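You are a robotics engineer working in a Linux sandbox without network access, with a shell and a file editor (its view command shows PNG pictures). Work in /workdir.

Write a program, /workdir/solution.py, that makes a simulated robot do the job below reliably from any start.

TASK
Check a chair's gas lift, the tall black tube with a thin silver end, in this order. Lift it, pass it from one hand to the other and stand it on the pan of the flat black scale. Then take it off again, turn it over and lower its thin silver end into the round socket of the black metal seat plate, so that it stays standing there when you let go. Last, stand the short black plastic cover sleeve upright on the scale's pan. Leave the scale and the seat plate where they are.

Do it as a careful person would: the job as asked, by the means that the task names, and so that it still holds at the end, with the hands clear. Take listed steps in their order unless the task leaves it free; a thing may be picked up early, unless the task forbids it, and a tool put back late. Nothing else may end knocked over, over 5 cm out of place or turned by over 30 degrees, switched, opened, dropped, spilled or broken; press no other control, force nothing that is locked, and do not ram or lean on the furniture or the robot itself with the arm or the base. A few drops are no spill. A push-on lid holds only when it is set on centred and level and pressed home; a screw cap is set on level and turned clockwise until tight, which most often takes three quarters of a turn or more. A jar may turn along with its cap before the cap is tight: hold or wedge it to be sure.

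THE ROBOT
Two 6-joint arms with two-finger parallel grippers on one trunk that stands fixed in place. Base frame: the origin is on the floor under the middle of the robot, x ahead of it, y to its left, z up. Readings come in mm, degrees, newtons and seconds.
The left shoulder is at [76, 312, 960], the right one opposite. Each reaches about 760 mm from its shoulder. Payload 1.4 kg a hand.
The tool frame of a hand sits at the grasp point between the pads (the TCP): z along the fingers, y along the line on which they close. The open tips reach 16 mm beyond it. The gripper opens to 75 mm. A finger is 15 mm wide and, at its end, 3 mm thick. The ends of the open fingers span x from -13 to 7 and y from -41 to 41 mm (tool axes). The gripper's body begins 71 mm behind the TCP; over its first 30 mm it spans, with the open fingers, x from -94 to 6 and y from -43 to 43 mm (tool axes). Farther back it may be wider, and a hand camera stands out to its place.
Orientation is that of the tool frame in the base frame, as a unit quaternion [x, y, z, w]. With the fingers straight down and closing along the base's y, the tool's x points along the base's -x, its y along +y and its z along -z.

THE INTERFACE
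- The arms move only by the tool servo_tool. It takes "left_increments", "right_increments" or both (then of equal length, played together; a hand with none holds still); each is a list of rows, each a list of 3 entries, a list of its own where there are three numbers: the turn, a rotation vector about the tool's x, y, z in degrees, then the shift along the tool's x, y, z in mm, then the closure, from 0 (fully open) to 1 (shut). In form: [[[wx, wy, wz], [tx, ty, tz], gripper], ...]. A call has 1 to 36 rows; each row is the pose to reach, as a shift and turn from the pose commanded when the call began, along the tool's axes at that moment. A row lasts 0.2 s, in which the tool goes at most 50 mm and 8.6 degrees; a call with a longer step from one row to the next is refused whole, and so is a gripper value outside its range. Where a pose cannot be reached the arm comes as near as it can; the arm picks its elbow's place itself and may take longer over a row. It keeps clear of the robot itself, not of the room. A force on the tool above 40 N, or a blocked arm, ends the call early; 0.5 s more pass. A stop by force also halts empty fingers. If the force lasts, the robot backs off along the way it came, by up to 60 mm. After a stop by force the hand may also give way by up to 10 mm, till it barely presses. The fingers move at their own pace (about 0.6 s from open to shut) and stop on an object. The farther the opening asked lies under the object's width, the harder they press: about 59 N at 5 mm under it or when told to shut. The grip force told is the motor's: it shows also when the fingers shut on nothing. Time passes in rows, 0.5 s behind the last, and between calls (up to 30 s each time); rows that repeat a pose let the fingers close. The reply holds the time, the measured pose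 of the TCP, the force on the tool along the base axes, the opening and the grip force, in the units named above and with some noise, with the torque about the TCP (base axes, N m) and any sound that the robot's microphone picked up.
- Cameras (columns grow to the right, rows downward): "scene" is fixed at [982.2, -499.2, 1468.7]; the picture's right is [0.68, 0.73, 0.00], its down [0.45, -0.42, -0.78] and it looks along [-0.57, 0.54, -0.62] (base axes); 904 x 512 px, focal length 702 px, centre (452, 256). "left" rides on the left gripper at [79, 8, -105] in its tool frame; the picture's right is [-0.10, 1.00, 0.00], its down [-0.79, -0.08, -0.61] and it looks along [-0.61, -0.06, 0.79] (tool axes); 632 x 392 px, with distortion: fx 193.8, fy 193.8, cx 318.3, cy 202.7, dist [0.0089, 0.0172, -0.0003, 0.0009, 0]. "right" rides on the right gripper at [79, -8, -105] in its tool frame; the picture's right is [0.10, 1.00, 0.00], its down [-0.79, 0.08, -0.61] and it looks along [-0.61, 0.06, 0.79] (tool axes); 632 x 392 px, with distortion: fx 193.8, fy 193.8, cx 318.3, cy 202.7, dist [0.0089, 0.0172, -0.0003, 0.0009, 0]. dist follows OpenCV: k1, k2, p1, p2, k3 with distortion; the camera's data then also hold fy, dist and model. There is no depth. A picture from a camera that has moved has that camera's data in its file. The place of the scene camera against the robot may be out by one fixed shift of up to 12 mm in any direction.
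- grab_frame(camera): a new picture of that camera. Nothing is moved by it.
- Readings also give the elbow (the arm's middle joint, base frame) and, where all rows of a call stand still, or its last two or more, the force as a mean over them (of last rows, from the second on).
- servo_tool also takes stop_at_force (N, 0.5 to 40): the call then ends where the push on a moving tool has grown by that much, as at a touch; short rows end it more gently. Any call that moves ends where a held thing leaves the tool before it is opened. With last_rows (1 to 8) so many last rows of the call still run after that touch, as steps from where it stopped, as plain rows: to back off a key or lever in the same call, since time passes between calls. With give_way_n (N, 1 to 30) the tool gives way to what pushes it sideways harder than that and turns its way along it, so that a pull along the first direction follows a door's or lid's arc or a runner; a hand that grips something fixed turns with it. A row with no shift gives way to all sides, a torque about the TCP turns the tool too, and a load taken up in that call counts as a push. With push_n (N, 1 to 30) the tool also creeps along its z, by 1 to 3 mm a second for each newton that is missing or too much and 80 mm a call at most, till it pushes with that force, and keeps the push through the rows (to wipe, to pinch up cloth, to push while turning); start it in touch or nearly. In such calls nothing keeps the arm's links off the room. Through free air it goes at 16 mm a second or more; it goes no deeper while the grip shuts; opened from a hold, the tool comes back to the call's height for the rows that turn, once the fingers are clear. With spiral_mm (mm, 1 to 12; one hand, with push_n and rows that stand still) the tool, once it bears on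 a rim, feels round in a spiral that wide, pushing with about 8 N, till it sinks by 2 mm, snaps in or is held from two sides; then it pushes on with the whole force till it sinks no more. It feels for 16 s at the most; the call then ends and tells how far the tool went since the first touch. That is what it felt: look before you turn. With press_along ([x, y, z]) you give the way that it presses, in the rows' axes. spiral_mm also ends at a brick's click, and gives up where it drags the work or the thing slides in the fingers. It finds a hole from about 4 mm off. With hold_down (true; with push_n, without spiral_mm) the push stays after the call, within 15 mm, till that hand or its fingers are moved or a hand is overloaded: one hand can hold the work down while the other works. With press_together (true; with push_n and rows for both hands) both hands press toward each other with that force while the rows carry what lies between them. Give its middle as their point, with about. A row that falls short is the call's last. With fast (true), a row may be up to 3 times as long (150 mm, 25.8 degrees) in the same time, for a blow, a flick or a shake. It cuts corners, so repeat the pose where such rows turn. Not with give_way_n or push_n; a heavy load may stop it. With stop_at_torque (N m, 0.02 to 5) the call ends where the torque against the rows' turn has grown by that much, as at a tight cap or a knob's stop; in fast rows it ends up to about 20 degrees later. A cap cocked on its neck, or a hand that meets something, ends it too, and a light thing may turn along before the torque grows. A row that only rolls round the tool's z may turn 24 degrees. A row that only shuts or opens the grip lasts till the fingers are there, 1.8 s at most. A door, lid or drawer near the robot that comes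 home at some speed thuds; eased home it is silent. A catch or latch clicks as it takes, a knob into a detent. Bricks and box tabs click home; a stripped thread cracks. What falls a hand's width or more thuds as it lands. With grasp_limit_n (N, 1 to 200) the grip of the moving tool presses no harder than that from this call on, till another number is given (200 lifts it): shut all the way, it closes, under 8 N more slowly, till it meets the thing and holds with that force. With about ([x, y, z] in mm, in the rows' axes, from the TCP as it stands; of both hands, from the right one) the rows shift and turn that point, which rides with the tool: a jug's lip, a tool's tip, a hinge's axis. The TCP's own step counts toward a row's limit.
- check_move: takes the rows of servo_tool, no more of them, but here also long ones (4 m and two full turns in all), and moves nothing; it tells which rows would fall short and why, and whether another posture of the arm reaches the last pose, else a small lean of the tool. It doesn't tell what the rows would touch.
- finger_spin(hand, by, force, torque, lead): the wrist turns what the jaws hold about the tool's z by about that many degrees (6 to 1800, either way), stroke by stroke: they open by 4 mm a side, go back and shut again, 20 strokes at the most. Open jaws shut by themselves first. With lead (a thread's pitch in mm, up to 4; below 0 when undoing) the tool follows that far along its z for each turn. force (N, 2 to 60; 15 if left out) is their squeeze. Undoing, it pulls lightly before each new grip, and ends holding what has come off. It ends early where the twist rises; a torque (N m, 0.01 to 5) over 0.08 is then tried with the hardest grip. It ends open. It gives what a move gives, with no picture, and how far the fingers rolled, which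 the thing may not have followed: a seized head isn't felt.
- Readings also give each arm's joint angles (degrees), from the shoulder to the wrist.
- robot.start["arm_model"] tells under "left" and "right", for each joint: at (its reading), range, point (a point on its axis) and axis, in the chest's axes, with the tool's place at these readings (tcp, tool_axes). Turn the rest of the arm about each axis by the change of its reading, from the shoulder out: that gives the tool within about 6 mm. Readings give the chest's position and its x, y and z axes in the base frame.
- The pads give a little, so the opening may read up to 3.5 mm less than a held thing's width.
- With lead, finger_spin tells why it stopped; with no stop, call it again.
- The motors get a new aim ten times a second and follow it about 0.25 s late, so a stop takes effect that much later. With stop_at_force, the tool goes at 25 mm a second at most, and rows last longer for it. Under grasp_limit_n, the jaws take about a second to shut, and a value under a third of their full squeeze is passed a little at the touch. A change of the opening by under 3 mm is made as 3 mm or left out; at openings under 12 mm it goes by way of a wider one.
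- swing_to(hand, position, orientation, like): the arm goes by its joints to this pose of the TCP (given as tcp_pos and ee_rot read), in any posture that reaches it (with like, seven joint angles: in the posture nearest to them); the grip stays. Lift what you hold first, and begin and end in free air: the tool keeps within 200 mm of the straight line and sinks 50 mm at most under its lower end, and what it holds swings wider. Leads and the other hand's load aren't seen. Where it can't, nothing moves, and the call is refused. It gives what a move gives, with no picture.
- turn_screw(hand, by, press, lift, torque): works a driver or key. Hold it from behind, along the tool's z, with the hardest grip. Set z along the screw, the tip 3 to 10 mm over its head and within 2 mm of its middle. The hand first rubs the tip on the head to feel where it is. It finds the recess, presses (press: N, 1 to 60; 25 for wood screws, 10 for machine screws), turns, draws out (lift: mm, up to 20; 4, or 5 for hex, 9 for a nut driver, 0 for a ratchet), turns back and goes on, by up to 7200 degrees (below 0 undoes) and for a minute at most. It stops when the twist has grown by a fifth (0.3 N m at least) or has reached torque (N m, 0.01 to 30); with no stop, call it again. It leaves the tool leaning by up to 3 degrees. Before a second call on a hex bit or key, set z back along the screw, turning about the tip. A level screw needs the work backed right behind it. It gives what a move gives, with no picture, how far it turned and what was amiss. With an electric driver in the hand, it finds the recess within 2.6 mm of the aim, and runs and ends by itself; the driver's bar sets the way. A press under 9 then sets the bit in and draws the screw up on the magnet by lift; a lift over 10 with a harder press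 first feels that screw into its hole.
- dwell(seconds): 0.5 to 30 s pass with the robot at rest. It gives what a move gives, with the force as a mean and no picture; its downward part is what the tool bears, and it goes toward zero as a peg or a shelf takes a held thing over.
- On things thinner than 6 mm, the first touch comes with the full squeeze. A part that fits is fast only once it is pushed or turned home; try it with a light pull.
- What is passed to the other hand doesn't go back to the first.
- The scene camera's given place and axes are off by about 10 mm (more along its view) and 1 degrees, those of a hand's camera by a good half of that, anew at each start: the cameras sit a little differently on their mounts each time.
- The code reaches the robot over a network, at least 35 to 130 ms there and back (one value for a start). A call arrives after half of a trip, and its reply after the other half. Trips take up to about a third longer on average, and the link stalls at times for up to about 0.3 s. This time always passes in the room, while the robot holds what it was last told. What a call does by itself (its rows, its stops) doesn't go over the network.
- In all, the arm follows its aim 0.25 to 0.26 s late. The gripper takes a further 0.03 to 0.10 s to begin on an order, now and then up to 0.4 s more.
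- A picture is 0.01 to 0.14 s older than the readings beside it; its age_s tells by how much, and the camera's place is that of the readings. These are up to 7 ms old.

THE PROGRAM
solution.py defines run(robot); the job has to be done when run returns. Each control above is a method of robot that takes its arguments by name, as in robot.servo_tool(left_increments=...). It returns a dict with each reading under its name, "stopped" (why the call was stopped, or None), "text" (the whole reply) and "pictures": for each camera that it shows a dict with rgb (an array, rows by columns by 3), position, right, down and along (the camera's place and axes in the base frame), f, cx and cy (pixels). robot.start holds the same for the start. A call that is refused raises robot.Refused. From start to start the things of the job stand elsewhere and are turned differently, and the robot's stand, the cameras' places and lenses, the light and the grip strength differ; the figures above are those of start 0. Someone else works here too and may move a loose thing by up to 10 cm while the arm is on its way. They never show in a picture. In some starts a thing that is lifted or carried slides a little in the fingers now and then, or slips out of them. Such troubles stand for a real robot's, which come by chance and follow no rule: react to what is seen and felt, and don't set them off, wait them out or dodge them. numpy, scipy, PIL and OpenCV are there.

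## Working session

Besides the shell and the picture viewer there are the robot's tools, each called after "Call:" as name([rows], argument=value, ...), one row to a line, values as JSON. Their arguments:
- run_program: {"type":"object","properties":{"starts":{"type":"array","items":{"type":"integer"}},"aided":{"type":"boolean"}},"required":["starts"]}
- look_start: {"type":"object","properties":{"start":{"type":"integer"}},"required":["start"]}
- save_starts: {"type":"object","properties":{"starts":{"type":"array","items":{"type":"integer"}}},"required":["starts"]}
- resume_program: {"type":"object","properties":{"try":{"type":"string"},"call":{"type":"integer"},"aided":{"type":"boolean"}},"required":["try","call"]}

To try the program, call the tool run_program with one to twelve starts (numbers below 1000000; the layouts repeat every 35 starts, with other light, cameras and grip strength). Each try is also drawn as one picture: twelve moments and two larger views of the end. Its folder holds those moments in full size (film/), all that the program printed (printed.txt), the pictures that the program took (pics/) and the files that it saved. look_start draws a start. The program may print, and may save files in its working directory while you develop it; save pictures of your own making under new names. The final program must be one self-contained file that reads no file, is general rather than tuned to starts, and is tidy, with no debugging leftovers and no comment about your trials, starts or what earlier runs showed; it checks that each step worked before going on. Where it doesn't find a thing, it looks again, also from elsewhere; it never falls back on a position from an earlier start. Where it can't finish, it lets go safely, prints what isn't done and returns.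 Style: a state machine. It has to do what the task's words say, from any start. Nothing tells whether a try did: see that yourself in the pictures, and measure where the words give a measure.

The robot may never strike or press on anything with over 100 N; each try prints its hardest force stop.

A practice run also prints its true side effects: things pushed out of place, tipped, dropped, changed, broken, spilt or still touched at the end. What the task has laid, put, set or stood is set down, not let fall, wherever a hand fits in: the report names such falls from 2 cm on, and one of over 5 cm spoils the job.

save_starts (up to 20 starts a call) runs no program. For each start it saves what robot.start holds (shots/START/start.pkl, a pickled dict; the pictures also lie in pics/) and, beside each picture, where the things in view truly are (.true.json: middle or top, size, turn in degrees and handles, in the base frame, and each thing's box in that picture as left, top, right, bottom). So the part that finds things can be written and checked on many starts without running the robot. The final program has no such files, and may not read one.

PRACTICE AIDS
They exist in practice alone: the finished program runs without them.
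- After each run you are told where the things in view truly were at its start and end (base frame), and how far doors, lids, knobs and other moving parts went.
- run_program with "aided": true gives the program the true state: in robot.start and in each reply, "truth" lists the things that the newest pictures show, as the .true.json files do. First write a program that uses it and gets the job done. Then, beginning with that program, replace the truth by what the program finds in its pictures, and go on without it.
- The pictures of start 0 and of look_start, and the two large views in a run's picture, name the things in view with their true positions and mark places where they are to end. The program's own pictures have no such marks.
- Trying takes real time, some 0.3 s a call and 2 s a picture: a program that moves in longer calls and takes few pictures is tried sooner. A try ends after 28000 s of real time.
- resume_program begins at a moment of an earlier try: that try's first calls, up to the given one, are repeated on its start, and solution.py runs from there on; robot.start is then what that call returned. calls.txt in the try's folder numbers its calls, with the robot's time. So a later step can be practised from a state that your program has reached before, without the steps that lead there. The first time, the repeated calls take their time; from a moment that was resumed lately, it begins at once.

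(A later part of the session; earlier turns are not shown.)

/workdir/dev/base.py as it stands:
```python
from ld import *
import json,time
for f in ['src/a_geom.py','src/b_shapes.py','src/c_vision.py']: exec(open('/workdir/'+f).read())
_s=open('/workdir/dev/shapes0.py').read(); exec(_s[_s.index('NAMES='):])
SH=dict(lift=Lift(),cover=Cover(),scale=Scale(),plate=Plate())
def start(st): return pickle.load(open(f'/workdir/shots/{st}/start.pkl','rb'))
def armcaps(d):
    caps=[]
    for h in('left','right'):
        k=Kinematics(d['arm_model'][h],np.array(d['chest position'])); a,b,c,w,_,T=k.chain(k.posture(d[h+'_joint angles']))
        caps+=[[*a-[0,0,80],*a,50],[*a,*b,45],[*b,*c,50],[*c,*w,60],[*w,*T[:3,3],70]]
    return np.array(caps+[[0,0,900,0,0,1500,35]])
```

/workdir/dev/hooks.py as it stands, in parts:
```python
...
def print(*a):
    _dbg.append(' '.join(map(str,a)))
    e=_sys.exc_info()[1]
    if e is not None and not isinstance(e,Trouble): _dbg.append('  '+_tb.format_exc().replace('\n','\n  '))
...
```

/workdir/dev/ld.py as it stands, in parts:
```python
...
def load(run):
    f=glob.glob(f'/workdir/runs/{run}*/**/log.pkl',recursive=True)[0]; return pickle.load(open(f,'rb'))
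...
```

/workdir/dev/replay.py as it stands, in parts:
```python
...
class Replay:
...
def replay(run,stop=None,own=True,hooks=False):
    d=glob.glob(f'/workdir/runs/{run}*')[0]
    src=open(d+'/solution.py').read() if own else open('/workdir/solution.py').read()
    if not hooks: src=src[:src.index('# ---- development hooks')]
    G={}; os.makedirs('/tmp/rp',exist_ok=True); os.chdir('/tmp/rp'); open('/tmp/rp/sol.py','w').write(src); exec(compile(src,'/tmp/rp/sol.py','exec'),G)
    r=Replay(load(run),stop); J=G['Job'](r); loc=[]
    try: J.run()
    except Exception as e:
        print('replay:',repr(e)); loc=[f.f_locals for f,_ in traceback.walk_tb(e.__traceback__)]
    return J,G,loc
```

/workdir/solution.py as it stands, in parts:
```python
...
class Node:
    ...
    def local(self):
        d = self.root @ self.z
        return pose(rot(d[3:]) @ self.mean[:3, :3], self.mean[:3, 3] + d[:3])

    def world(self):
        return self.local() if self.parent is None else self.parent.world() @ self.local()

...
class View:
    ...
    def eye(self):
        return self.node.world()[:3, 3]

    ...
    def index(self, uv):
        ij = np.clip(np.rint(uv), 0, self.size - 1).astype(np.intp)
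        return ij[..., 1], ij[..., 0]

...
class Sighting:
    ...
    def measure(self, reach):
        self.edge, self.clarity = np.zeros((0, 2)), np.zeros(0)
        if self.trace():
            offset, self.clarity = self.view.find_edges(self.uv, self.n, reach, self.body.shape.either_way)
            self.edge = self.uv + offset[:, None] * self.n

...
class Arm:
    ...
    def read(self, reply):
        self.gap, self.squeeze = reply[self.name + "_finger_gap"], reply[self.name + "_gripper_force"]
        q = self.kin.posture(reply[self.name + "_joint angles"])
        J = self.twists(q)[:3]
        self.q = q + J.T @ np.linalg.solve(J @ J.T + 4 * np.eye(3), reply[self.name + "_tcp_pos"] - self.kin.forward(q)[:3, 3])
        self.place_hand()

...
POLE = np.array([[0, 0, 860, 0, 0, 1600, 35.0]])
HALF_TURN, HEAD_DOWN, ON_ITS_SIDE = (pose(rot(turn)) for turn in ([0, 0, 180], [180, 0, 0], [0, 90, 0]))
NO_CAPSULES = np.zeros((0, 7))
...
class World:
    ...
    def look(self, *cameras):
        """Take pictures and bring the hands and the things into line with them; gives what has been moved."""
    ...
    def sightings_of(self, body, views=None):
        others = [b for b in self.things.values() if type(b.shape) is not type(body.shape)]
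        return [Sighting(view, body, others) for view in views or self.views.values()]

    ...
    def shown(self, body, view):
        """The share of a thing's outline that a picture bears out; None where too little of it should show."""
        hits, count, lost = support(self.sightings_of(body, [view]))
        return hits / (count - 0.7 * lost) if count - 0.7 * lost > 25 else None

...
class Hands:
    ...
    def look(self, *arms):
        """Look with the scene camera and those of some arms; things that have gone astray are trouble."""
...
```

View /workdir/runs/035_start208/film.png

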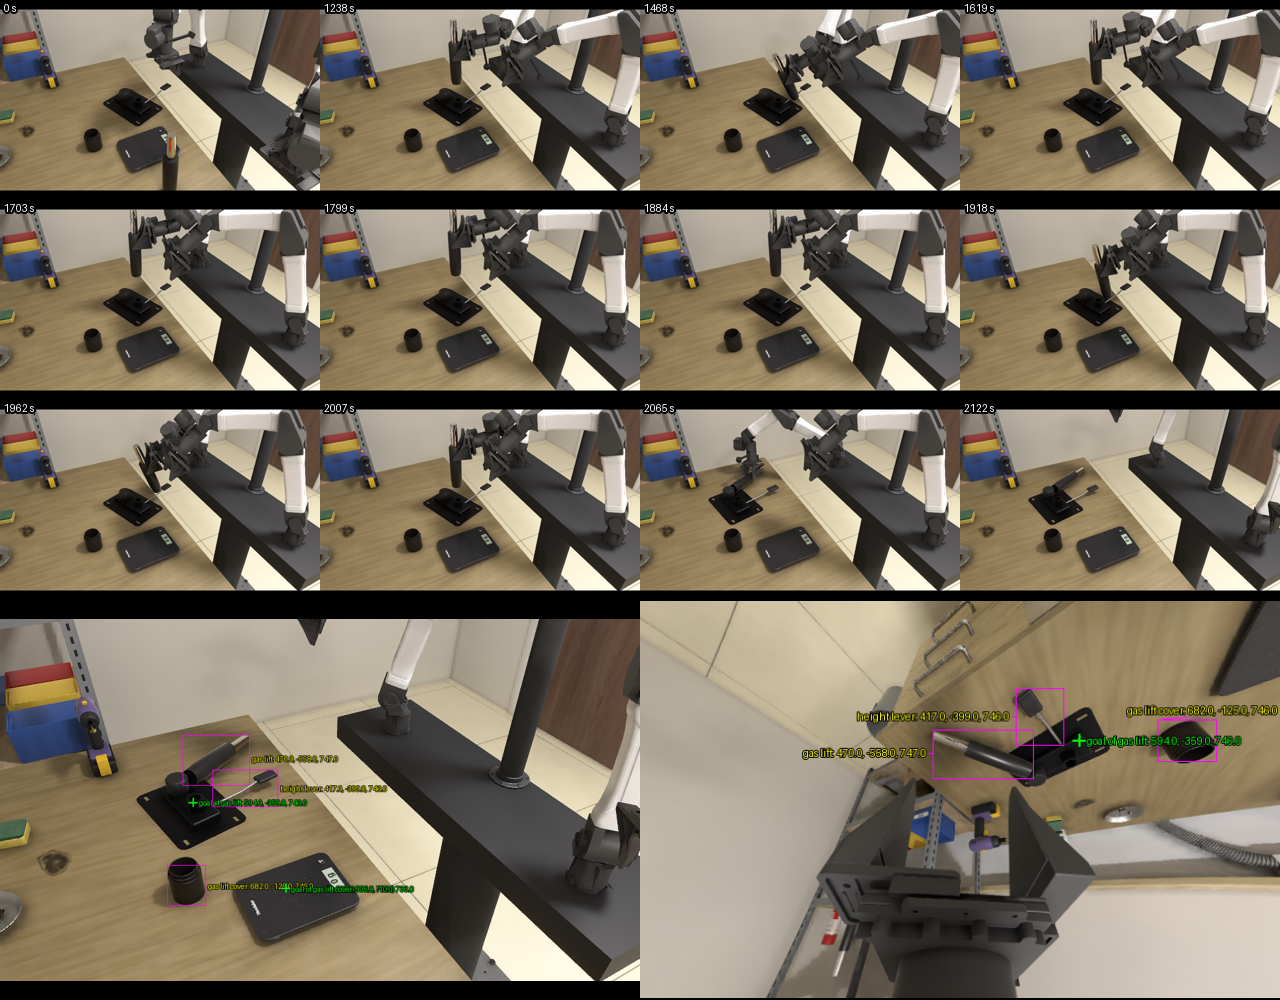

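```bash
cd /workdir && sed -n "67,124p" runs/035_start208/dbg.txt | cut -c1-180; cat src/c_vision.py
```

```text
STATE lay_down 84 t 152.0
  87 go r 3 [-46, 55, -18, 53, 19, 86] [-1.0 2.5 -0.9][0.5 0.1 0.5]
  L89 sr se:92/90 sc:96/- ga:79/85 co:99/- | [437.5 -564.5 784.6] t91.5 err [0.5 1.5 -1.4] 90 s130 dip17 dep-3 0.9s
  90 line r [0.9 -2.2 1.0][-0.3 -0.3 -0.4]
  L92 sr se:92/85 sc:96/- ga:79/74 co:99/- | [434.0 -571.3 754.2] t90.3 err [0.0 1.7 -2.8] 89 s130 dip17 dep-4 0.9s
  93 line r [1.7 -1.2 8.3][-0.2 -0.6 0.3]
  reconsidered
  L96 sr se:92/76 sc:95/- ga:85/89 co:99/- | [434.3 -571.9 737.6] t90.9 err [0.3 1.1 -3.4] 89 s130 dip16 dep-6 1.1s
  97 grip r 0.0 74.9
  98 line r [1.4 -1.3 -1.3][-0.6 -0.4 0.2]
  L100 sr se:92/91 sc:96/- ga:68/80 co:99/- | [433.5 -570.2 739.8] t90.0 err [1.5 1.8 -0.2] 90 0.9s
STATE take_lift 100 t 191.4
  hold right -2.6 [-2.0 -0.0 112.0] dip -18
  102 go r 2 [-19, 59, -31, 66, -16, -66] [-1.6 1.4 2.1][-0.0 0.1 -0.3]
  L104 sr se:92/83 sc:95/- ga:69/56 co:99/- | [432.7 -571.1 739.8] t90.0 err [0.7 0.9 -0.2] 90 0.4s
  L106 sr se:92/84 sc:96/- ga:72/67 co:99/- | [432.6 -572.0 739.8] t90.0 err [0.6 -0.0 -0.2] 90 0.8s
  107 line r [1.3 0.3 -0.4][0.0 -0.1 -0.0]
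  L109 sr se:92/93 sc:96/- ga:79/49 co:99/- | [432.2 -572.7 739.8] t90.0 err [0.2 -0.7 -0.2] 90 0.5s
  L111 sr se:92/92 sc:96/- ga:79/50 co:99/- | [431.7 -573.6 739.8] t90.0 err [-0.3 -1.6 -0.2] 90 0.7s
  L113 sr se:92/91 sc:95/- ga:80/44 co:99/- | [431.9 -573.3 739.8] t90.0 err [-0.1 -1.3 -0.2] 90 0.7s
Trouble in take_lift: the gas lift isn't seen where it should be
STATE recover 113 t 207.7
  115 line r [2.0 -1.5 3.3][-0.2 -0.5 0.2]
  L118 slr se:92/-/82 sc:95/-/94 co:99/-/- 0.4s
STATE search 118 t 216.5
  L121 slr se:92/-/81 sc:95/-/95 co:99/-/- 0.4s
  find gas lift 0.31 [772.3 -511.4 715.0][0.0 0.0 1.0]
  find gas lift 0.43 [401.5 -609.3 739.8][0.6 0.8 0.0]
  find gas lift 0.16 [595.8 581.3 715.0][0.0 0.0 1.0]
  find gas lift 0.58 [644.1 341.9 739.8][0.2 1.0 0.0]
  find gas lift 0.32 [319.6 -395.5 715.0][0.0 0.0 1.0]
  find gas lift 0.54 [397.1 -446.4 743.4][0.9 0.4 0.0]
  122 go r 1 [-42, -15, 0, 85, 0, 0] [-1.0 -0.4 0.2][-0.2 0.2 -0.1]
  123 go l 1 [-12, 8, -10, 85, 0, 0] [-0.6 1.3 -1.5][0.2 0.0 0.1]
  L126 slr se:92/95/95 sc:95/98/99 co:99/-/96 0.8s
  find gas lift 0.27 [692.6 -4.8 715.0][0.0 0.0 1.0]
  find gas lift 0.46 [401.1 -610.9 739.8][0.6 0.8 0.0]
  find gas lift 0.34 [729.7 -648.7 715.0][0.0 0.0 1.0]
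  find gas lift 0.55 [401.0 -607.9 739.8][0.6 0.8 0.0]
  find gas lift 0.41 [836.6 -770.1 715.0][0.0 0.0 1.0]
  find gas lift 0.49 [402.4 -611.0 739.8][0.6 0.8 0.0]
  127 go l 1 [42, -15, 0, 85, 0, 0] [1.0 -2.1 1.0][-0.3 -0.3 -0.4]
  128 go r 1 [12, 8, -10, 85, 0, 0] [2.0 2.4 -1.2][0.5 -0.1 -0.4]
  L131 slr se:93/-/94 sc:96/-/96 co:99/-/97 0.5s
  find gas lift 0.25 [772.6 -513.2 715.0][0.0 0.0 1.0]
  find gas lift 0.49 [401.5 -611.0 739.8][0.6 0.8 0.0]
  find gas lift 0.06 [230.9 623.0 715.0][0.0 0.0 1.0]
  find gas lift 0.63 [655.2 343.3 739.8][0.2 1.0 0.0]
  find gas lift 0.33 [595.9 -155.3 715.0][0.0 0.0 1.0]
  find gas lift 0.67 [401.6 -611.4 739.8][0.6 0.8 0.0]
  L134 slr se:93/-/94 sc:96/-/96 co:99/-/96 ga:69/-/86 | [489.8 -497.2 739.8] t90.0 err [57.8 74.8 -0.2] 90 1.1s
STATE take_lift 134 t 252.5
  hold right -1.5 [-2.0 -0.0 112.0] dip -18
  136 go r 1 [-43, 50, -24, 66, 19, 88] [-0.4 -1.7 0.4][-0.4 -0.2 0.2]
  L138 sr se:93/79 sc:96/- co:99/- ga:69/61 | [489.3 -497.1 739.8] t90.0 err [57.3 74.9 -0.2] 90 0.5s
  139 go r 1 [-44, 52, -17, 56, 18, 88] [-0.7 1.7 0.4][0.6 0.4 -0.1]
  L141 sr se:92/87 sc:95/- co:99/- ga:66/57 | [489.3 -497.2 739.8] t90.0 err [57.3 74.8 -0.2] 90 0.6s
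  L143 sr se:93/92 sc:95/- co:99/- ga:63/61 | [491.6 -494.7 739.8] t90.0 err [59.6 77.3 -0.2] 90 0.9s


# ---------------------------------------------------------------- fitting outlines to pictures

EDGE_BIAS = np.array([0.5, 0.15, 0.15])
WIDE_SEARCH = ((7, 1.1), (4, 0.7), (4, 0.35), (2, 0.2), (2, 0.08))


class Node:
    """A pose with a Gaussian prior, riding on a parent.

    The columns of root are the one-sigma ways it may deviate: a shift in mm, then a turn in
    degrees about its own origin, both in the parent's axes."""

    def __init__(self, mean, root=None, parent=None, shape=None):
        self.parent, self.shape = parent, shape
        self.reset(mean, np.zeros((6, 0)) if root is None else root)

    def reset(self, mean, root):
        self.mean, self.root = mean, root
        self.z, self.covariance = np.zeros(root.shape[1]), np.eye(root.shape[1])

    def commit(self, drift):
        """Make the fitted pose the prior, with its doubt and a drift (a root) on top."""
        variances, ways = np.linalg.eigh(self.root @ self.covariance @ self.root.T + drift @ drift.T)
        keep = variances > 1e-8
        self.reset(self.local(), ways[:, keep] * np.sqrt(variances[keep]))

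    def measured(self, point, height, sigma):
        """Take in that a point which rides on this node is at some height."""
        h = self.motion(point[None])[0, 2]
        gain = self.covariance @ h / (h @ self.covariance @ h + sigma ** 2)
        self.z, self.covariance = self.z + gain * (height - point[2]), self.covariance - np.outer(gain, h @ self.covariance)

    def local(self):
        d = self.root @ self.z
        return pose(rot(d[3:]) @ self.mean[:3, :3], self.mean[:3, 3] + d[:3])

    def world(self):
        return self.local() if self.parent is None else self.parent.world() @ self.local()

    def rides_on(self, other):
        return self is other or (self.parent is not None and self.parent.rides_on(other))

    def motion(self, points):
        """How points that ride on this node move with each of its unknowns."""
        axes = np.eye(3) if self.parent is None else self.parent.world()[:3, :3]
        shift, turn = axes @ self.root[:3], np.radians(axes @ self.root[3:])
        arm = points - self.world()[:3, 3]
        return shift + np.cross(turn.T[None], arm[:, None]).transpose(0, 2, 1)


def spread(*sigmas, about=(0, 0, 0)):
    """A prior's root from the sigmas of x, y, z and of three turns about a point; zero locks one."""
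    root = np.diag(np.array(sigmas, float))
    root[:3, 3:] = np.cross(about, np.radians(root[3:, 3:]).T).T
    return root[:, np.array(sigmas) > 0]


def segment_distance(a, b, c, d):
    """Distances between segments ab and cd (broadcast)."""
    u, v, w = b - a, d - c, a - c
    uu, vv = np.maximum((u * u).sum(-1), 1e-9), np.maximum((v * v).sum(-1), 1e-9)
    uv, uw, vw = (u * v).sum(-1), (u * w).sum(-1), (v * w).sum(-1)
    s = np.clip((uv * vw - vv * uw) / np.maximum(uu * vv - uv * uv, 1e-6), 0, 1)
    t = np.clip((uv * s + vw) / vv, 0, 1)
    s = np.clip((uv * t - uw) / uu, 0, 1)
    return np.linalg.norm(w + s[..., None] * u - t[..., None] * v, axis=-1)


def moved_capsules(T, capsules):
    """Capsules are rows of two end points and a radius."""
    return np.c_[apply(T, capsules[:, :3]), apply(T, capsules[:, 3:6]), capsules[:, 6]]


def capsule_distance(moving, fixed):
    """Distances from each moving capsule to the nearest fixed one."""
    m = moving[..., None, :]
    if len(fixed) == 0:
        return np.full(moving.shape[:-1], np.inf)
    return (segment_distance(m[..., :3], m[..., 3:6], fixed[:, :3], fixed[:, 3:6]) - m[..., 6] - fixed[:, 6]).min(-1)


class View:
    """One picture, the node of its camera and what is known to stand in the way."""

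    BINS = 24

    def __init__(self, picture, node, blockers=None):
        self.node, self.rgb = node, np.asarray(picture["rgb"])[..., :3]
        self.blockers = np.zeros((0, 7)) if blockers is None else blockers
        self.focal = np.array([picture["f"], picture.get("fy", picture["f"])], float)
        self.centre = np.array([picture["cx"], picture["cy"]], float) - 0.5
        self.dist = np.array(picture.get("dist", np.zeros(5)), float)
        grey = self.rgb.astype(np.float32) @ np.float32([0.5, 0.4, 0.1])
        self.grey, self.light = cv2.GaussianBlur(grey, (0, 0), 0.6), cv2.GaussianBlur(grey ** 2, (0, 0), 0.6)
        self.size, self.dark = np.array(self.grey.shape[::-1]), 0.55 * np.percentile(self.grey, 70)
        self.clear = np.zeros(self.grey.shape, np.uint8)
        self.clear[3:-3, 3:-3] = 1
        self.maps = {}

    def eye(self):
        return self.node.world()[:3, 3]

    def pixels(self, local):
        """Pixels of points given in the camera's axes."""
        xy = np.clip(local[..., :2] / np.maximum(local[..., 2:], 1e-3), -4, 4)
        if self.dist.any():
            k1, k2, p1, p2, k3 = self.dist
            x, y = xy[..., 0], xy[..., 1]
            r = x * x + y * y
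            xy = np.stack([x * k + 2 * p1 * x * y + p2 * (r + 2 * x * x),
                           y * k + 2 * p2 * x * y + p1 * (r + 2 * y * y)], -1)
        return np.where(local[..., 2:] > 5, xy * self.focal + self.centre, -1e4)

    def project(self, points):
        return self.pixels(apply(inverse(self.node.world()), points))

    def index(self, uv):
        ij = np.clip(np.rint(uv), 0, self.size - 1).astype(np.intp)
        return ij[..., 1], ij[..., 0]

    def frames(self, points):
        return self.clear[self.index(self.project(points))] > 0

    def sees(self, points, blockers=None):
        """Which points lie in the picture with nothing known in front of them."""
        seen = self.frames(points)
        caps = self.blockers if blockers is None else np.r_[self.blockers, blockers]
        if len(caps) and seen.any():
            d = segment_distance(self.eye(), points[seen][:, None], caps[:, :3], caps[:, 3:6])
            seen[seen] = (d > caps[:, 6]).all(1)
        return seen

    def normals(self, points, tangents, outward):
        """Pixels of outline points and the outline's outward normals in the picture."""
        uv = self.project(points)
        t = unit(self.project(points + 0.2 * tangents) - uv)
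        n = np.stack([t[..., 1], -t[..., 0]], -1)
        return uv, n * np.sign((n * (self.project(points + 0.2 * outward) - uv)).sum(-1, keepdims=True))

    def bins(self, normals):
        return np.rint(np.arctan2(normals[..., 1], normals[..., 0]) / (2 * np.pi) * self.BINS).astype(int) % self.BINS

    def edge_map(self, reach):
        """For each direction, how near each pixel is to an edge that gets brighter that way."""
        if reach not in self.maps:
            level = np.log(cv2.GaussianBlur(self.grey, (0, 0), 0.7) + 25)
            gx, gy = (cv2.Sobel(level, cv2.CV_32F, *d) / 8 for d in ((1, 0), (0, 1)))
            size = np.hypot(gx, gy) + 1e-6
            strength = size ** 2 / (size ** 2 + 0.07 ** 2)
            disc = cv2.getStructuringElement(cv2.MORPH_ELLIPSE, (2 * reach - 1,) * 2)
            layers = []
            for a in np.arange(self.BINS) * 2 * np.pi / self.BINS:
                match = np.exp(14 * ((gx * np.float32(np.cos(a)) + gy * np.float32(np.sin(a))) / size - 1))
                layer = cv2.dilate(cv2.GaussianBlur(strength * match, (0, 0), 0.8), disc)
                layers.append((cv2.GaussianBlur(layer, (0, 0), 0.6 * reach) * 255).astype(np.uint8) * self.clear)
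            self.maps[reach] = np.array(layers)
        return self.maps[reach]

    def find_edges(self, uv, n, reach, either=False):
        """Offsets along the normals to the likeliest edge within reach, and how clear each is."""
        steps = np.arange(-reach - 1, reach + 1.1, 0.5)
        line = uv[:, None] + steps[:, None] * n[:, None]
        side = np.stack([-n[:, 1], n[:, 0]], -1)[:, None]
        profile = sum(cv2.remap(self.light, (line + k * side).astype(np.float32), None, cv2.INTER_LINEAR,
                                borderMode=cv2.BORDER_REPLICATE) for k in (-1, 0, 1)) / 3
        slope = profile[:, 2:] - profile[:, :-2]
        slope = np.abs(slope) if either else slope
        contrast = 0.6 * slope / (profile[:, 1:-1] + 1500)
        mid = slope[:, 1:-1]
        peak = (mid >= slope[:, :-2]) & (mid > slope[:, 2:]) & (mid > 0)
        clarity = contrast[:, 1:-1] ** 2 / (contrast[:, 1:-1] ** 2 + 0.07 ** 2) * peak
        best = (clarity * np.exp(-0.4 * (steps[2:-2] / reach) ** 2)).argmax(1)
        i = np.arange(len(uv))
        a, b, c = slope[i, best], slope[i, best + 1], slope[i, best + 2]
        fine = np.clip(0.5 * (a - c) / np.minimum(a - 2 * b + c, -1e-6), -0.5, 0.5)
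        return steps[2:-2][best] + 0.5 * fine, clarity[i, best]


class Sighting:
    """The outline of one body in one view."""

    def __init__(self, view, body, others=()):
        self.view, self.body, self.others = view, body, others

    def trace(self):
        """Work out which outline points should show, about two pixels apart."""
        view, T = self.view, self.body.world()
        local, tangents, outward = self.body.shape.outline(apply(inverse(T), view.eye()))
        points, tangents = apply(T, local), tangents @ T[:3, :3].T
        uv, n = view.normals(points, tangents, outward @ T[:3, :3].T)
        if isinstance(self.body.shape, Fingers):
            keep = np.ones(len(uv), bool)
        else:
            keep = view.sees(points, np.concatenate(
                [np.zeros((0, 7))] + [moved_capsules(o.world(), o.shape.capsules) for o in self.others]))
        cells = (np.floor(uv / 2.5) @ [1, 4096]) * 8 + view.bins(n) // 4
        keep &= np.isin(np.arange(len(uv)), np.unique(cells, return_index=True)[1])
        self.local, self.uv, self.n = local[keep], uv[keep], n[keep]
        return len(self.local)

    def measure(self, reach):
        self.edge, self.clarity = np.zeros((0, 2)), np.zeros(0)
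        if self.trace():
            offset, self.clarity = self.view.find_edges(self.uv, self.n, reach, self.body.shape.either_way)
            self.edge = self.uv + offset[:, None] * self.n

    def flow(self, nodes):
        """Pixels of the outline points and how they move with the unknowns of the nodes."""
        points = apply(self.body.world(), self.local)
        uv = self.view.project(points[None] + 0.1 * np.eye(4, 3, -1)[:, None])
        slope = (uv[1:] - uv[0]).transpose(1, 2, 0) / 0.1
        parts = [(int(self.body.rides_on(k)) - int(self.view.node.rides_on(k))) for k in nodes]
        return uv[0], np.concatenate([sign * slope @ k.motion(points) if sign else np.zeros((len(points), 2, len(k.z)))
                                      for sign, k in zip(parts, nodes)], 2)

    def support(self):
        """How many outline points lie on an edge, how many should show, and how many are lost in the dark."""
        self.measure(2)
        hits = np.minimum(self.clarity * 2, 1) * np.exp(-0.5 * ((self.edge - self.uv) ** 2).sum(1) / 0.8 ** 2)
        sides = [self.view.grey[self.view.index(self.uv + step * self.n)] for step in (-3, 3)]
        return hits.sum(), len(hits), (1 - hits) @ (np.maximum(*sides) < self.view.dark)


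def support(sightings):
    return np.sum([s.support() for s in sightings], axis=0)


def advance(nodes, step):
    for node in nodes:
        node.z, step = node.z + step[:len(node.z)], step[len(node.z):]


def refine(sightings, nodes, reaches=(5, 3, 2, 2)):
    """Pull the nodes onto the edges; each is left with the covariance of its unknowns.

    A whole outline may look swollen or shifted by a part of a pixel, and that is allowed for."""
    for reach in reaches:
        for s in sightings:
            s.measure(reach)
        for _ in range(3):
            z = np.concatenate([k.z for k in nodes])
            H, g = np.eye(len(z)), -z
            for s in sightings:
                if len(s.local):
                    uv, flow = s.flow(nodes)
                    J, miss = np.einsum("ni,nik->nk", s.n, flow), ((s.edge - uv) * s.n).sum(1)
                    w = s.clarity / (1 + (miss / (0.35 * reach)) ** 2) ** 2 / (0.35 * reach) ** 2
                    bias = EDGE_BIAS * np.c_[np.ones(len(w)), s.n]
                    both = np.c_[J, miss].T * w
                    sums = both @ np.c_[J, miss] - both @ bias @ np.linalg.solve((bias.T * w) @ bias + np.eye(3), (both @ bias).T)
                    H, g = H + sums[:-1, :-1], g + sums[:-1, -1]
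            advance(nodes, np.linalg.solve(H, g))
    covariance, ends = np.linalg.inv(H), np.cumsum([len(k.z) for k in nodes])
    for node, end in zip(nodes, ends):
        node.covariance = covariance[end - len(node.z):end, end - len(node.z):end]


def search(sightings, nodes, rounds=((4, 1.0), (4, 0.45), (2, 0.25), (2, 0.1)), tries=2500):
    """Look through the nodes' priors for where the outlines lie best on edges."""
    random = np.random.default_rng(0)
    for reach, width in rounds:
        live = [s for s in sightings if s.trace()]
        if not live:
            return
        z = np.concatenate([k.z for k in nodes])
        steps = random.normal(size=(tries, len(z))) * width * random.uniform(0.3, 1.3, (tries, 1))
        steps[0] = 0
        score = -0.5 * ((z + steps) ** 2).sum(1)
        for s in live:
            stride = len(s.local) // 90 + 1
            uv, flow = (a[::stride] for a in s.flow(nodes))
            rows, cols = s.view.index(uv + (flow @ steps.T).transpose(2, 0, 1))
            score += s.view.edge_map(reach)[s.view.bins(s.n[::stride]), rows, cols].sum(1) * stride / 255
        advance(nodes, steps[score.argmax()])


def blackness(view, body):
    """The share of a body's black faces that is clearly darker than the table round it."""
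    T = body.world()
    points = apply(T, body.shape.black)
    points = points[view.sees(points)]
    ring = turn_about(2, np.arange(0, 360, 10))[:, :, 0] * np.tile([120, 200], 18)[:, None] + [T[0, 3], T[1, 3], TABLE]
    ring = ring[view.sees(ring)]
    if len(points) == 0 or len(ring) == 0:
        return 0.0
    table = np.percentile(view.grey[view.index(view.project(ring))], 65)
    return float(np.mean(view.grey[view.index(view.project(points))] < 0.7 * table))


def scan(view, shape, rests, area, ground, count=8, step=8.0, tile=128.0):
    """The places where the shape's outline best meets edges.

    rests are the poses to try at each spot; ground gives the spots' heights, nan where there is no room."""
    to_camera, edges, found = inverse(view.node.world()), view.edge_map(4), []
    offsets = grid_of(*[np.arange(-tile / 2, tile / 2, step)] * 2, [0])
    for centre in grid_of(np.arange(area[0], area[1], tile) + tile / 2, np.arange(area[2], area[3], tile) + tile / 2, [TABLE]):
        rise = ground(centre + offsets) - TABLE
        spots = (offsets + rise[:, None] * UP)[np.isfinite(rise)]
        if len(spots) == 0 or not view.sees(centre + 1.5 * offsets[::7] + 20 * UP).any():
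            continue
        for rest in rests:
            T = shifted(rest, centre)
            outline = shape.rough_outline(apply(inverse(T), view.eye()))
            points, tangents, outward = only(outline, np.linspace(0, len(outline[0]) - 1, 40).astype(int))
            points = apply(T, points)
            bins = view.bins(view.normals(points, tangents @ T[:3, :3].T, outward @ T[:3, :3].T)[1])
            local = apply(to_camera, points).astype(np.float32) + (spots @ to_camera[:3, :3].T).astype(np.float32)[:, None]
            rows, cols = view.index(view.pixels(local))
            score = edges[bins, rows, cols].sum(1) / np.maximum(view.clear[rows, cols].sum(1), 28)
            found.append((score.max(), shifted(T, spots[score.argmax()])))
    best = []
    for _, T in sorted(found, key=lambda f: -f[0]):
        if all(d > 30 or a > 20 for d, a in (gap_between(T, B) for B in best)):
            best.append(T)
        if len(best) == count:
            break
    return best
```

```bash
cd /workdir && sed -n '/^class Lift/,/^class Cover/p' src/b_shapes.py; sed -n '1,/^class Lift/p' src/b_shapes.py | head -90; python3 -c "
import cv2,numpy as np
d='runs/035_start208/'
a=[cv2.imread(d+f'v{n}.jpg') for n in (113,134,146)]
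print([x.shape for x in a])
w=min(x.shape[1] for x in a)
cv2.imwrite('/tmp/a.jpg',np.vstack([a[0][:,:w],a[2][:,:w]]))"
```

```text
class Lift(Round):
    name = "gas lift"
    LENGTH, TUBE, RADIUS, ROD = 290.0, 191.0, 24.8, 14.0
    WEIGHT, BALANCE, SQUEEZE = 9.3, 118.0, 200
    capsules = np.array([[0, 0, 18, 0, 0, 176, 26], [0, 0, 205, 0, 0, 280, 15.0]])
    black = grid_of([0], [0], np.arange(20, 170, 10))

    def radius_at(self, height):
        return self.ROD if height > self.TUBE else self.RADIUS

    def outline(self, eye):
        tube = lathe_outline([(21.8, 0), (self.RADIUS, 30), (self.RADIUS, self.TUBE)], eye)
        return unhidden(tube, eye, np.array([[0, 0, 200, 0, 0, 280, 17.0]]))


class Rod(Shape):
    """The lift's thin end mirrors the room, so its edges may be lighter or darker."""

    either_way = True

    def outline(self, eye):
        rod = lathe_outline([(Lift.ROD, Lift.TUBE + 8), (Lift.ROD, Lift.LENGTH)], eye)
        return unhidden(only(rod, rod[0][:, 2] > Lift.TUBE + 8.5), eye, Lift.capsules[:1])


class Cover(Round):


# ---------------------------------------------------------------- the parts (mm, origin under their middle)

TABLE = 715.0


def rounded_box(width, length, corner, centre=(0, 0), step=2.0):
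    """Points round a rounded rectangle and their outward normals, in the plane z = 0."""
    points, normals = [], []
    half = np.array([width, length]) / 2 - corner
    for k, sign in enumerate(((1, 1), (-1, 1), (-1, -1), (1, -1))):
        a = np.radians(90 * k + np.arange(0.5, max(int(corner * 1.6 / step), 1)) * 90 / max(int(corner * 1.6 / step), 1))
        arc = np.c_[np.cos(a), np.sin(a)]
        n = np.array([-np.sin(k * np.pi / 2), np.cos(k * np.pi / 2)])
        count = max(int(2 * half[k % 2] / step), 1)
        run = (np.arange(0.5, count) * 2 * half[k % 2] / count)[:, None] * [-n[1], n[0]]
        points += [half * sign + corner * arc, half * sign + corner * n + run]
        normals += [arc, np.tile(n, (count, 1))]
    points, normals = np.concatenate(points) + centre, np.concatenate(normals)
    return np.c_[points, 0 * points[:, 0]], np.c_[normals, 0 * points[:, 0]]


def slab_outline(rim, bottom, top, eye):
    """The silhouette of an upright prism: its lower edge where it faces the eye, else its upper."""
    points, normals = rim
    facing = ((eye - points) * normals).sum(1) > 0
    return points + np.where(facing, bottom, top)[:, None] * UP, np.cross(UP, normals), normals


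def lathe_outline(profile, eye, step=2.0):
    """The silhouette of a body turned about z, from its (radius, height) corners bottom up."""
    profile = np.array(profile, float)
    runs = np.diff(profile, axis=0)
    faces = np.r_[[[0, -1]], unit(runs)[:, ::-1] * [1, -1], [[0, 1]]]
    toward, away = np.arctan2(eye[1], eye[0]), np.hypot(eye[0], eye[1])
    parts = []
    for (r, z), below, above in zip(profile, faces, faces[1:]):
        if below[0] * above[1] - below[1] * above[0] > 0.3:
            a = toward + np.arange(0, 2 * np.pi, step / r)
            radial = np.c_[np.cos(a), np.sin(a), 0 * a]
            sight = np.c_[away * np.cos(a - toward) - r, 0 * a + eye[2] - z]
            on = radial[(sight @ below) * (sight @ above) < 0]
            mean = unit(below + above)
            parts.append((r * on + z * UP, np.cross(UP, on), mean[0] * on + mean[1] * UP))
    for start, run, face in zip(profile, runs, faces[1:]):
        cosine = (start[0] - face[1] * (eye[2] - start[1]) / max(face[0], 1e-6)) / away
        if abs(cosine) < 1 and run[1] > 2 * step:
            line = start + np.arange(step / 2, run[1], step)[:, None] / run[1] * run
            for a in toward + np.arccos(cosine) * np.array([-1, 1]):
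                radial = np.array([np.cos(a), np.sin(a), 0])
                parts.append((line[:, :1] * radial + line[:, 1:] * UP,
                              np.tile(unit(run[0] * radial + run[1] * UP), (len(line), 1)), np.tile(radial, (len(line), 1))))
    return joined(parts)


def joined(parts):
    return tuple(np.concatenate(column) for column in zip(*parts))


def unhidden(outline, eye, capsules):
    """The outline without the points that have one of the capsules in front of or behind them."""
    far = eye + 2 * (outline[0] - eye)
    keep = (segment_distance(eye, far[:, None], capsules[:, :3], capsules[:, 3:6]) > capsules[:, 6]).all(1)
    return tuple(column[keep] for column in outline)


def only(outline, keep):
    return tuple(column[keep] for column in outline)


def grid_of(xs, ys, zs):
    return np.stack(np.meshgrid(xs, ys, zs), -1).reshape(-1, 3).astype(float)


class Shape:
    """A body's outline for a given eye, capsules round its bulk, and points on its black faces.

    An outline is three arrays: points, tangents, and directions toward the brighter side."""

    capsules = np.zeros((0, 7))
    black = np.zeros((0, 3))
    slab = None
    BALANCE = 0.0
    either_way = False

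    def rough_outline(self, eye):
        return self.outline(eye)


[(512, 1536, 3), (512, 2168, 3), (512, 1536, 3)]
```

View /tmp/a.jpg

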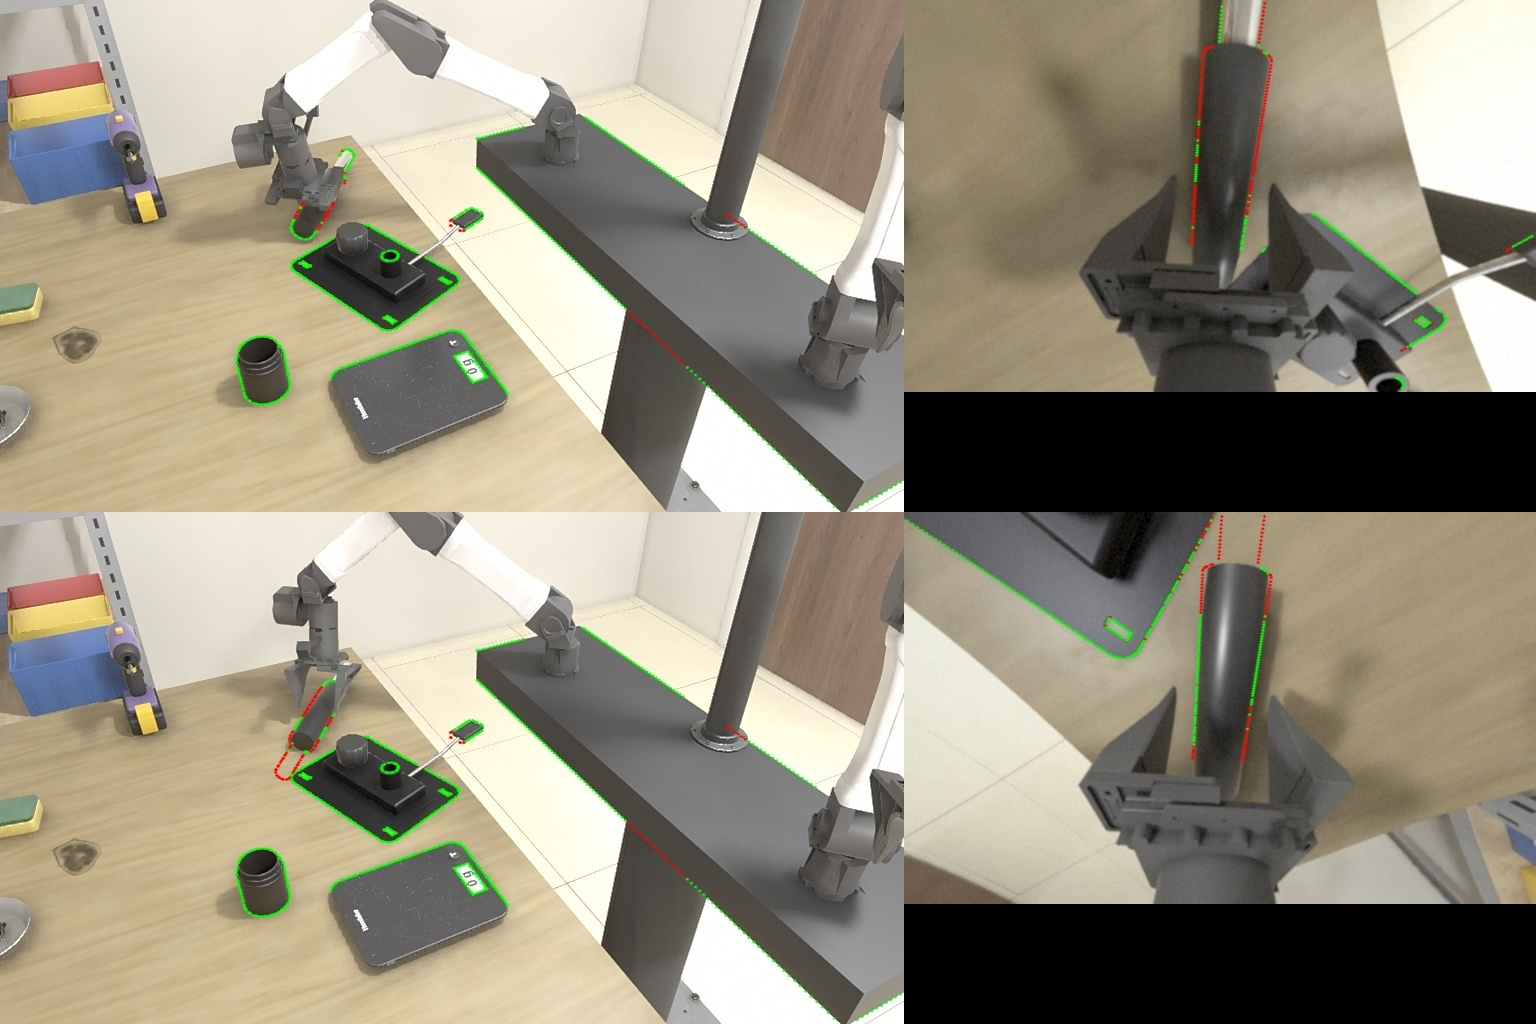

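```bash
cd /workdir/dev && cat > t30.py <<'E'
"""statistics over logged looks: close-up support with a wider tolerance; end-for-end merit"""
from base import *
import sys,pickle,os
import replay as R
out=[]
def go(run):
    d=glob.glob(f'/workdir/runs/{run}*')[0]
    src=open(d+'/solution.py').read(); src=src[:src.index('# ---- development hooks')]
    G={}; os.makedirs('/tmp/rp',exist_ok=True); os.chdir('/tmp/rp'); exec(compile(src,'sol','exec'),G)
    G['print']=lambda *a:None
    World,Lift,Node,Sighting=G['World'],G['Lift'],G['Node'],G['Sighting']; look=World.look
    END=G['pose'](None,[0,0,Lift.TUBE])@G['HEAD_DOWN']
    def hook(W,*c):
        o=look(W,*c)
        if Lift in W.things:
            b=W.things[Lift]; tr=None
            for e in W.robot.log[-len(c)-1:]:
                for t in e[2].get('truth',[]):
                    if t['name']=='gas lift': tr=t
            err=np.nan if tr is None else np.linalg.norm(G['apply'](b.world(),[0,0,145])-tr['centre'])
            r=dict(run=run,n=len(W.robot.log)-1,err=err,held=b.parent is not None,up=b.world()[2,2])
            rv=Node(b.local()@END,parent=b.parent,shape=b.shape)
            for k,x in(('own',b),('rev',rv)):
                ss=W.sightings_of(x); r[k]=G['support'](ss)
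                r[k+'rod']=G['support']([Sighting(s.view,Node(np.eye(4),parent=x,shape=G['Rod']()),s.others) for s in ss])
            r['res']={}
            for name,v in W.views.items():
                s=W.sightings_of(b,[v])[0]; s.measure(3)
                if len(s.local)>25:
                    dist=np.linalg.norm(G['apply'](b.world(),s.local)-v.eye(),axis=1)
                    r['res'][name]=(((s.edge-s.uv)*s.n).sum(1),s.clarity,v.focal[0]/dist,W.shown(b,v))
            out.append(r)
        return o
    World.look=hook
    r=R.Replay(load(run),400); J=G['Job'](r)
    try: J.run()
    except Exception as e: print(run,repr(e))
for run in sys.argv[2:]: go(run)
pickle.dump(out,open(sys.argv[1],'wb'))
E
(OMP_NUM_THREADS=1 timeout 570 python3 t30.py /tmp/s1.pkl 035_start208 035_start202 030_start68 030_start69 030_start71 > /tmp/o1 2>&1 &  OMP_NUM_THREADS=1 timeout 570 python3 t30.py /tmp/s2.pkl 035_start207 035_start210 030_start73 030_start74 030_start75 >/tmp/o2 2>&1; wait); cat /tmp/o1 /tmp/o2; ls -la /tmp/s?.pkl
```

```text
035_start208 End('end at 400')
-rw-r--r-- 1 agent agent 1348674 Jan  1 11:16 /tmp/s1.pkl
-rw-r--r-- 1 agent agent 1196581 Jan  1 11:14 /tmp/s2.pkl
```

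```bash
cd /workdir/dev && cat > t31.py <<'E'
import pickle,numpy as np
np.set_printoptions(suppress=True,precision=1,linewidth=200)
D=pickle.load(open('/tmp/s1.pkl','rb'))+pickle.load(open('/tmp/s2.pkl','rb'))
m=lambda s:s@[1,-.5,.3]
for good in (True,False):
  for held in (False,True):
    for nm,f in (('lying',lambda u:abs(u)<.9),('up',lambda u:u>=.9),('down',lambda u:u<=-.9)):
        S=[r for r in D if (r['err']<20 if good else r['err']>60) and r['held']==held and f(r['up'])]
        if not S: continue
        d=np.array([m(r['own'])+m(r['ownrod'])-m(r['rev'])-m(r['revrod']) for r in S])
        dr=np.array([m(r['ownrod'])-m(r['revrod']) for r in S])
        dh=np.array([r['ownrod'][0]-.3*r['ownrod'][1]-r['revrod'][0]+.3*r['revrod'][1] for r in S])
        P=[0,2,10,50,90,100]
        print('good' if good else 'REVERSED','held' if held else 'rest',nm,len(S),'all',np.percentile(d,P),'rod',np.percentile(dr,P),'rod.3',np.percentile(dh,P))
print()
for k in (0,.4,.6,.8):
  for nm,sel in (('rest',False),('held',True)):
    v=[]
    for r in D:
        if r['err']<8 and r['held']==sel:
            for name,(off,cl,pp,sh) in r['res'].items():
                if name!='scene' and sh is not None and np.median(pp)>.9:
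                    v.append((np.minimum(cl*2,1)*np.exp(-.5*off**2/(.64+(k*pp)**2))).mean())
    print(k,nm,len(v),np.percentile(v,[0,2,5,10,25,50])*100)
for r in D:
    if r['run']=='035_start208' and r['n'] in(106,109,111,113):
        off,cl,pp,sh=r['res']['right']; print(r['n'],round(sh,2),np.median(pp),off[::8],cl[::8])
E
python3 t31.py
```

```text
good rest lying 45 all [-1.   2.3 10.4 27.6 55.1 73.9] rod [-3.8 -3.  -1.1 10.5 21.3 28.8] rod.3 [-0.8 -0.4  2.  12.9 27.8 41.7]
good rest up 127 all [  2.   24.2  41.5  65.3  95.4 131.7] rod [-12.3  -2.8   4.7  22.   36.9  68. ] rod.3 [ 3.2 11.7 20.5 37.6 56.8 87.3]
good rest down 103 all [ 16.   19.5  22.5  42.1 101.1 145.5] rod [ 2.4  5.3 12.7 27.6 39.6 73.7] rod.3 [ 0.6  1.  13.4 25.2 42.8 68.3]
good held lying 42 all [ -1.6  -0.    2.   30.6  62.3 135.8] rod [-1.9 -1.   0.  14.4 27.9 57. ] rod.3 [-0.4 -0.1  0.  10.6 30.5 59. ]
good held up 100 all [ 10.1  12.2  29.4  55.7  87.  105.6] rod [-5.6 -1.7  4.8 14.1 26.  39.7] rod.3 [ 3.3  8.7 13.1 23.  42.1 71.5]
good held down 48 all [ 24.8  48.5  68.5  85.  108.3 119.9] rod [ 8.6 13.8 20.3 40.5 51.1 65.7] rod.3 [17.2 20.9 27.8 46.1 63.8 74.1]
REVERSED rest lying 7 all [-44.6 -44.2 -42.8 -32.5 -22.6 -15.1] rod [-36.8 -35.6 -30.9 -26.6 -23.2 -21.8] rod.3 [-27.5 -27.4 -26.8 -14.3 -11.2 -10.2]
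REVERSED held lying 1 all [-27.2 -27.2 -27.2 -27.2 -27.2 -27.2] rod [-20.9 -20.9 -20.9 -20.9 -20.9 -20.9] rod.3 [-12.5 -12.5 -12.5 -12.5 -12.5 -12.5]
REVERSED held down 46 all [-92.1 -86.6 -58.1 -36.8 -12.1  19.3] rod [-64.6 -55.5 -50.7 -30.9 -12.2  -5.1] rod.3 [-58.6 -58.1 -53.9 -39.3 -29.3 -25.7]

0 rest 115 [32.2 36.  40.8 43.7 65.  73.7]
0 held 221 [27.3 49.4 58.7 63.3 68.1 74.7]
0.4 rest 115 [39.9 43.4 44.5 49.9 68.8 77. ]
0.4 held 221 [31.  58.9 64.3 67.8 73.9 79.7]
0.6 rest 115 [44.8 48.  50.9 55.5 72.4 80.2]
0.6 held 221 [35.1 66.1 69.3 71.7 78.1 83.4]
0.8 rest 115 [46.1 55.3 58.  62.5 76.7 83. ]
0.8 held 221 [39.6 71.6 73.1 76.2 81.5 86.4]
106 0.67 0.9211898581928415 [-0.  -1.9 -0.3 -0.2 -0.9 -1.5 -1.6 -1.1 -1.3 -2.  -2.4 -2.5 -0.2 -0.4 -0.9 -1.2 -1.4 -0.9 -0.5 -0.1] [0.9 0.6 0.9 0.9 0.7 0.7 0.6 0.6 0.6 0.5 0.6 0.7 0.9 0.9 0.8 0.7 0.8 0.8 0.9 0.8]
109 0.49 1.1344711458264711 [ 3.2 -1.4 -1.1 -1.1 -1.1 -1.1 -0.7 -0.6 -1.5 -1.1 -1.9 -0.5 -0.2 -1.2 -1.4 -1.5 -1.7 -1.7 -1.2 -1. ] [0.9 0.8 0.7 0.7 0.5 0.5 0.4 0.6 0.3 0.7 0.7 0.9 0.9 0.9 0.8 0.7 0.8 0.8 0.8 0.8]
111 0.5 1.1343367646616045 [ 0.3 -3.  -1.1 -1.2 -0.8 -1.1 -1.1 -0.6 -1.2 -1.4 -1.6 -0.5 -0.3 -1.  -1.4 -1.6 -1.9 -1.4 -1.1 -1.1] [0.9 0.7 0.7 0.5 0.6 0.6 0.6 0.5 0.6 0.6 0.7 0.9 0.9 0.9 0.8 0.8 0.8 0.8 0.8 0.8]
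113 0.44 1.1350092604558886 [ 1.  -2.9 -1.1 -1.1 -1.1 -1.  -0.6 -0.7 -1.2 -1.1 -1.7 -0.5 -0.3 -1.3 -1.4 -1.6 -2.1 -1.8 -1.2 -1.4] [0.9 0.6 0.8 0.7 0.6 0.6 0.5 0.5 0.4 0.7 0.7 0.9 0.9 0.9 0.8 0.8 0.8 0.8 0.8 0.9]
```

```bash
cd /workdir && cat dev/sub.py && sed -n '/^class Round/,/^class Lift/p;/^class Cover/,/^class Scale/p' src/b_shapes.py && sed -n '/^class Plate/,/^class Chest/p' src/b_shapes.py | head -30
```

```text
def sub(f,a,b,n=1):
    f='/workdir/src/'+f if '/' not in f else f
    s=open(f).read(); assert s.count(a)>=1,(f,a); open(f,'w').write(s.replace(a,b) if n==0 else s.replace(a,b,n))
class Round(Shape):
    """A thing that is turned about its z axis, and that the hands take."""

    RADIUS = 0.0

    def radius_at(self, height):
        return self.RADIUS

    def fills(self, gap, height):
        """Whether fingers that are shut on the thing at some height would stand so far apart."""
        return -9 < gap - 2 * self.radius_at(height) < 5


class Lift(Round):
class Cover(Round):
    name = "cover sleeve"
    RADIUS, WALL, LENGTH = 33.3, 62.0, 77.0
    WEIGHT, BALANCE, SQUEEZE = 0.6, 35.0, 14
    capsules = np.array([[0, 0, 26, 0, 0, 51, 39.0]])
    black = grid_of([-12, 12], [-12, 12], [20, 38, 56])

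    def outline(self, eye):
        return lathe_outline([(self.RADIUS, 0), (self.RADIUS, self.WALL), (27.8, self.LENGTH)], eye)


class Scale(Shape):
class Plate(Shape):
    name = "seat plate"
    SOCKET, RIM_HEIGHT, FLOOR_HEIGHT = np.array([0, -45.0, 0]), 62.0, 31.0
    RIM = rounded_box(184, 264, 20)
    slab = np.array([92.0, 132.0, 3.0])
    HANDLE, BORE = rounded_box(62, 32, 5, (201, -45)), rounded_box(28.02, 28.02, 14, SOCKET[:2])
    SLOTS = [rounded_box(9, 22, 0.5, (x, y)) for x in (-68, 68) for y in (-110, 110)]
    capsules = np.array([[0, 52, 38, 0, 52, 45, 35], [0, -45, 35, 0, -45, 45, 27],
                         [-18, -65, 14, -18, 65, 14, 22], [18, -65, 14, 18, 65, 14, 22],
                         [35, -45, 16, 170, -45, 30, 8], [178, -52, 33, 225, -52, 37, 11], [178, -38, 33, 225, -38, 37, 11.0]])
    black = grid_of([-75, -55, 55, 75], [-85, -15, 40, 85], [2])

    def rough_outline(self, eye):
        return slab_outline(self.RIM, 0, 2.5, eye)

    def outline(self, eye):
        slots = [slab_outline((points, -normals), 0, 2.5, eye) for points, normals in self.SLOTS]
        return joined([unhidden(joined([self.rough_outline(eye)] + slots), eye, self.capsules),
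                       unhidden(slab_outline(self.HANDLE, 30, 39, eye), eye, self.capsules[[0, 1, 4]]),
                       unhidden(slab_outline(self.BORE, self.RIM_HEIGHT, self.RIM_HEIGHT, eye), eye, self.capsules[:1])])


class Chest(Shape):
```

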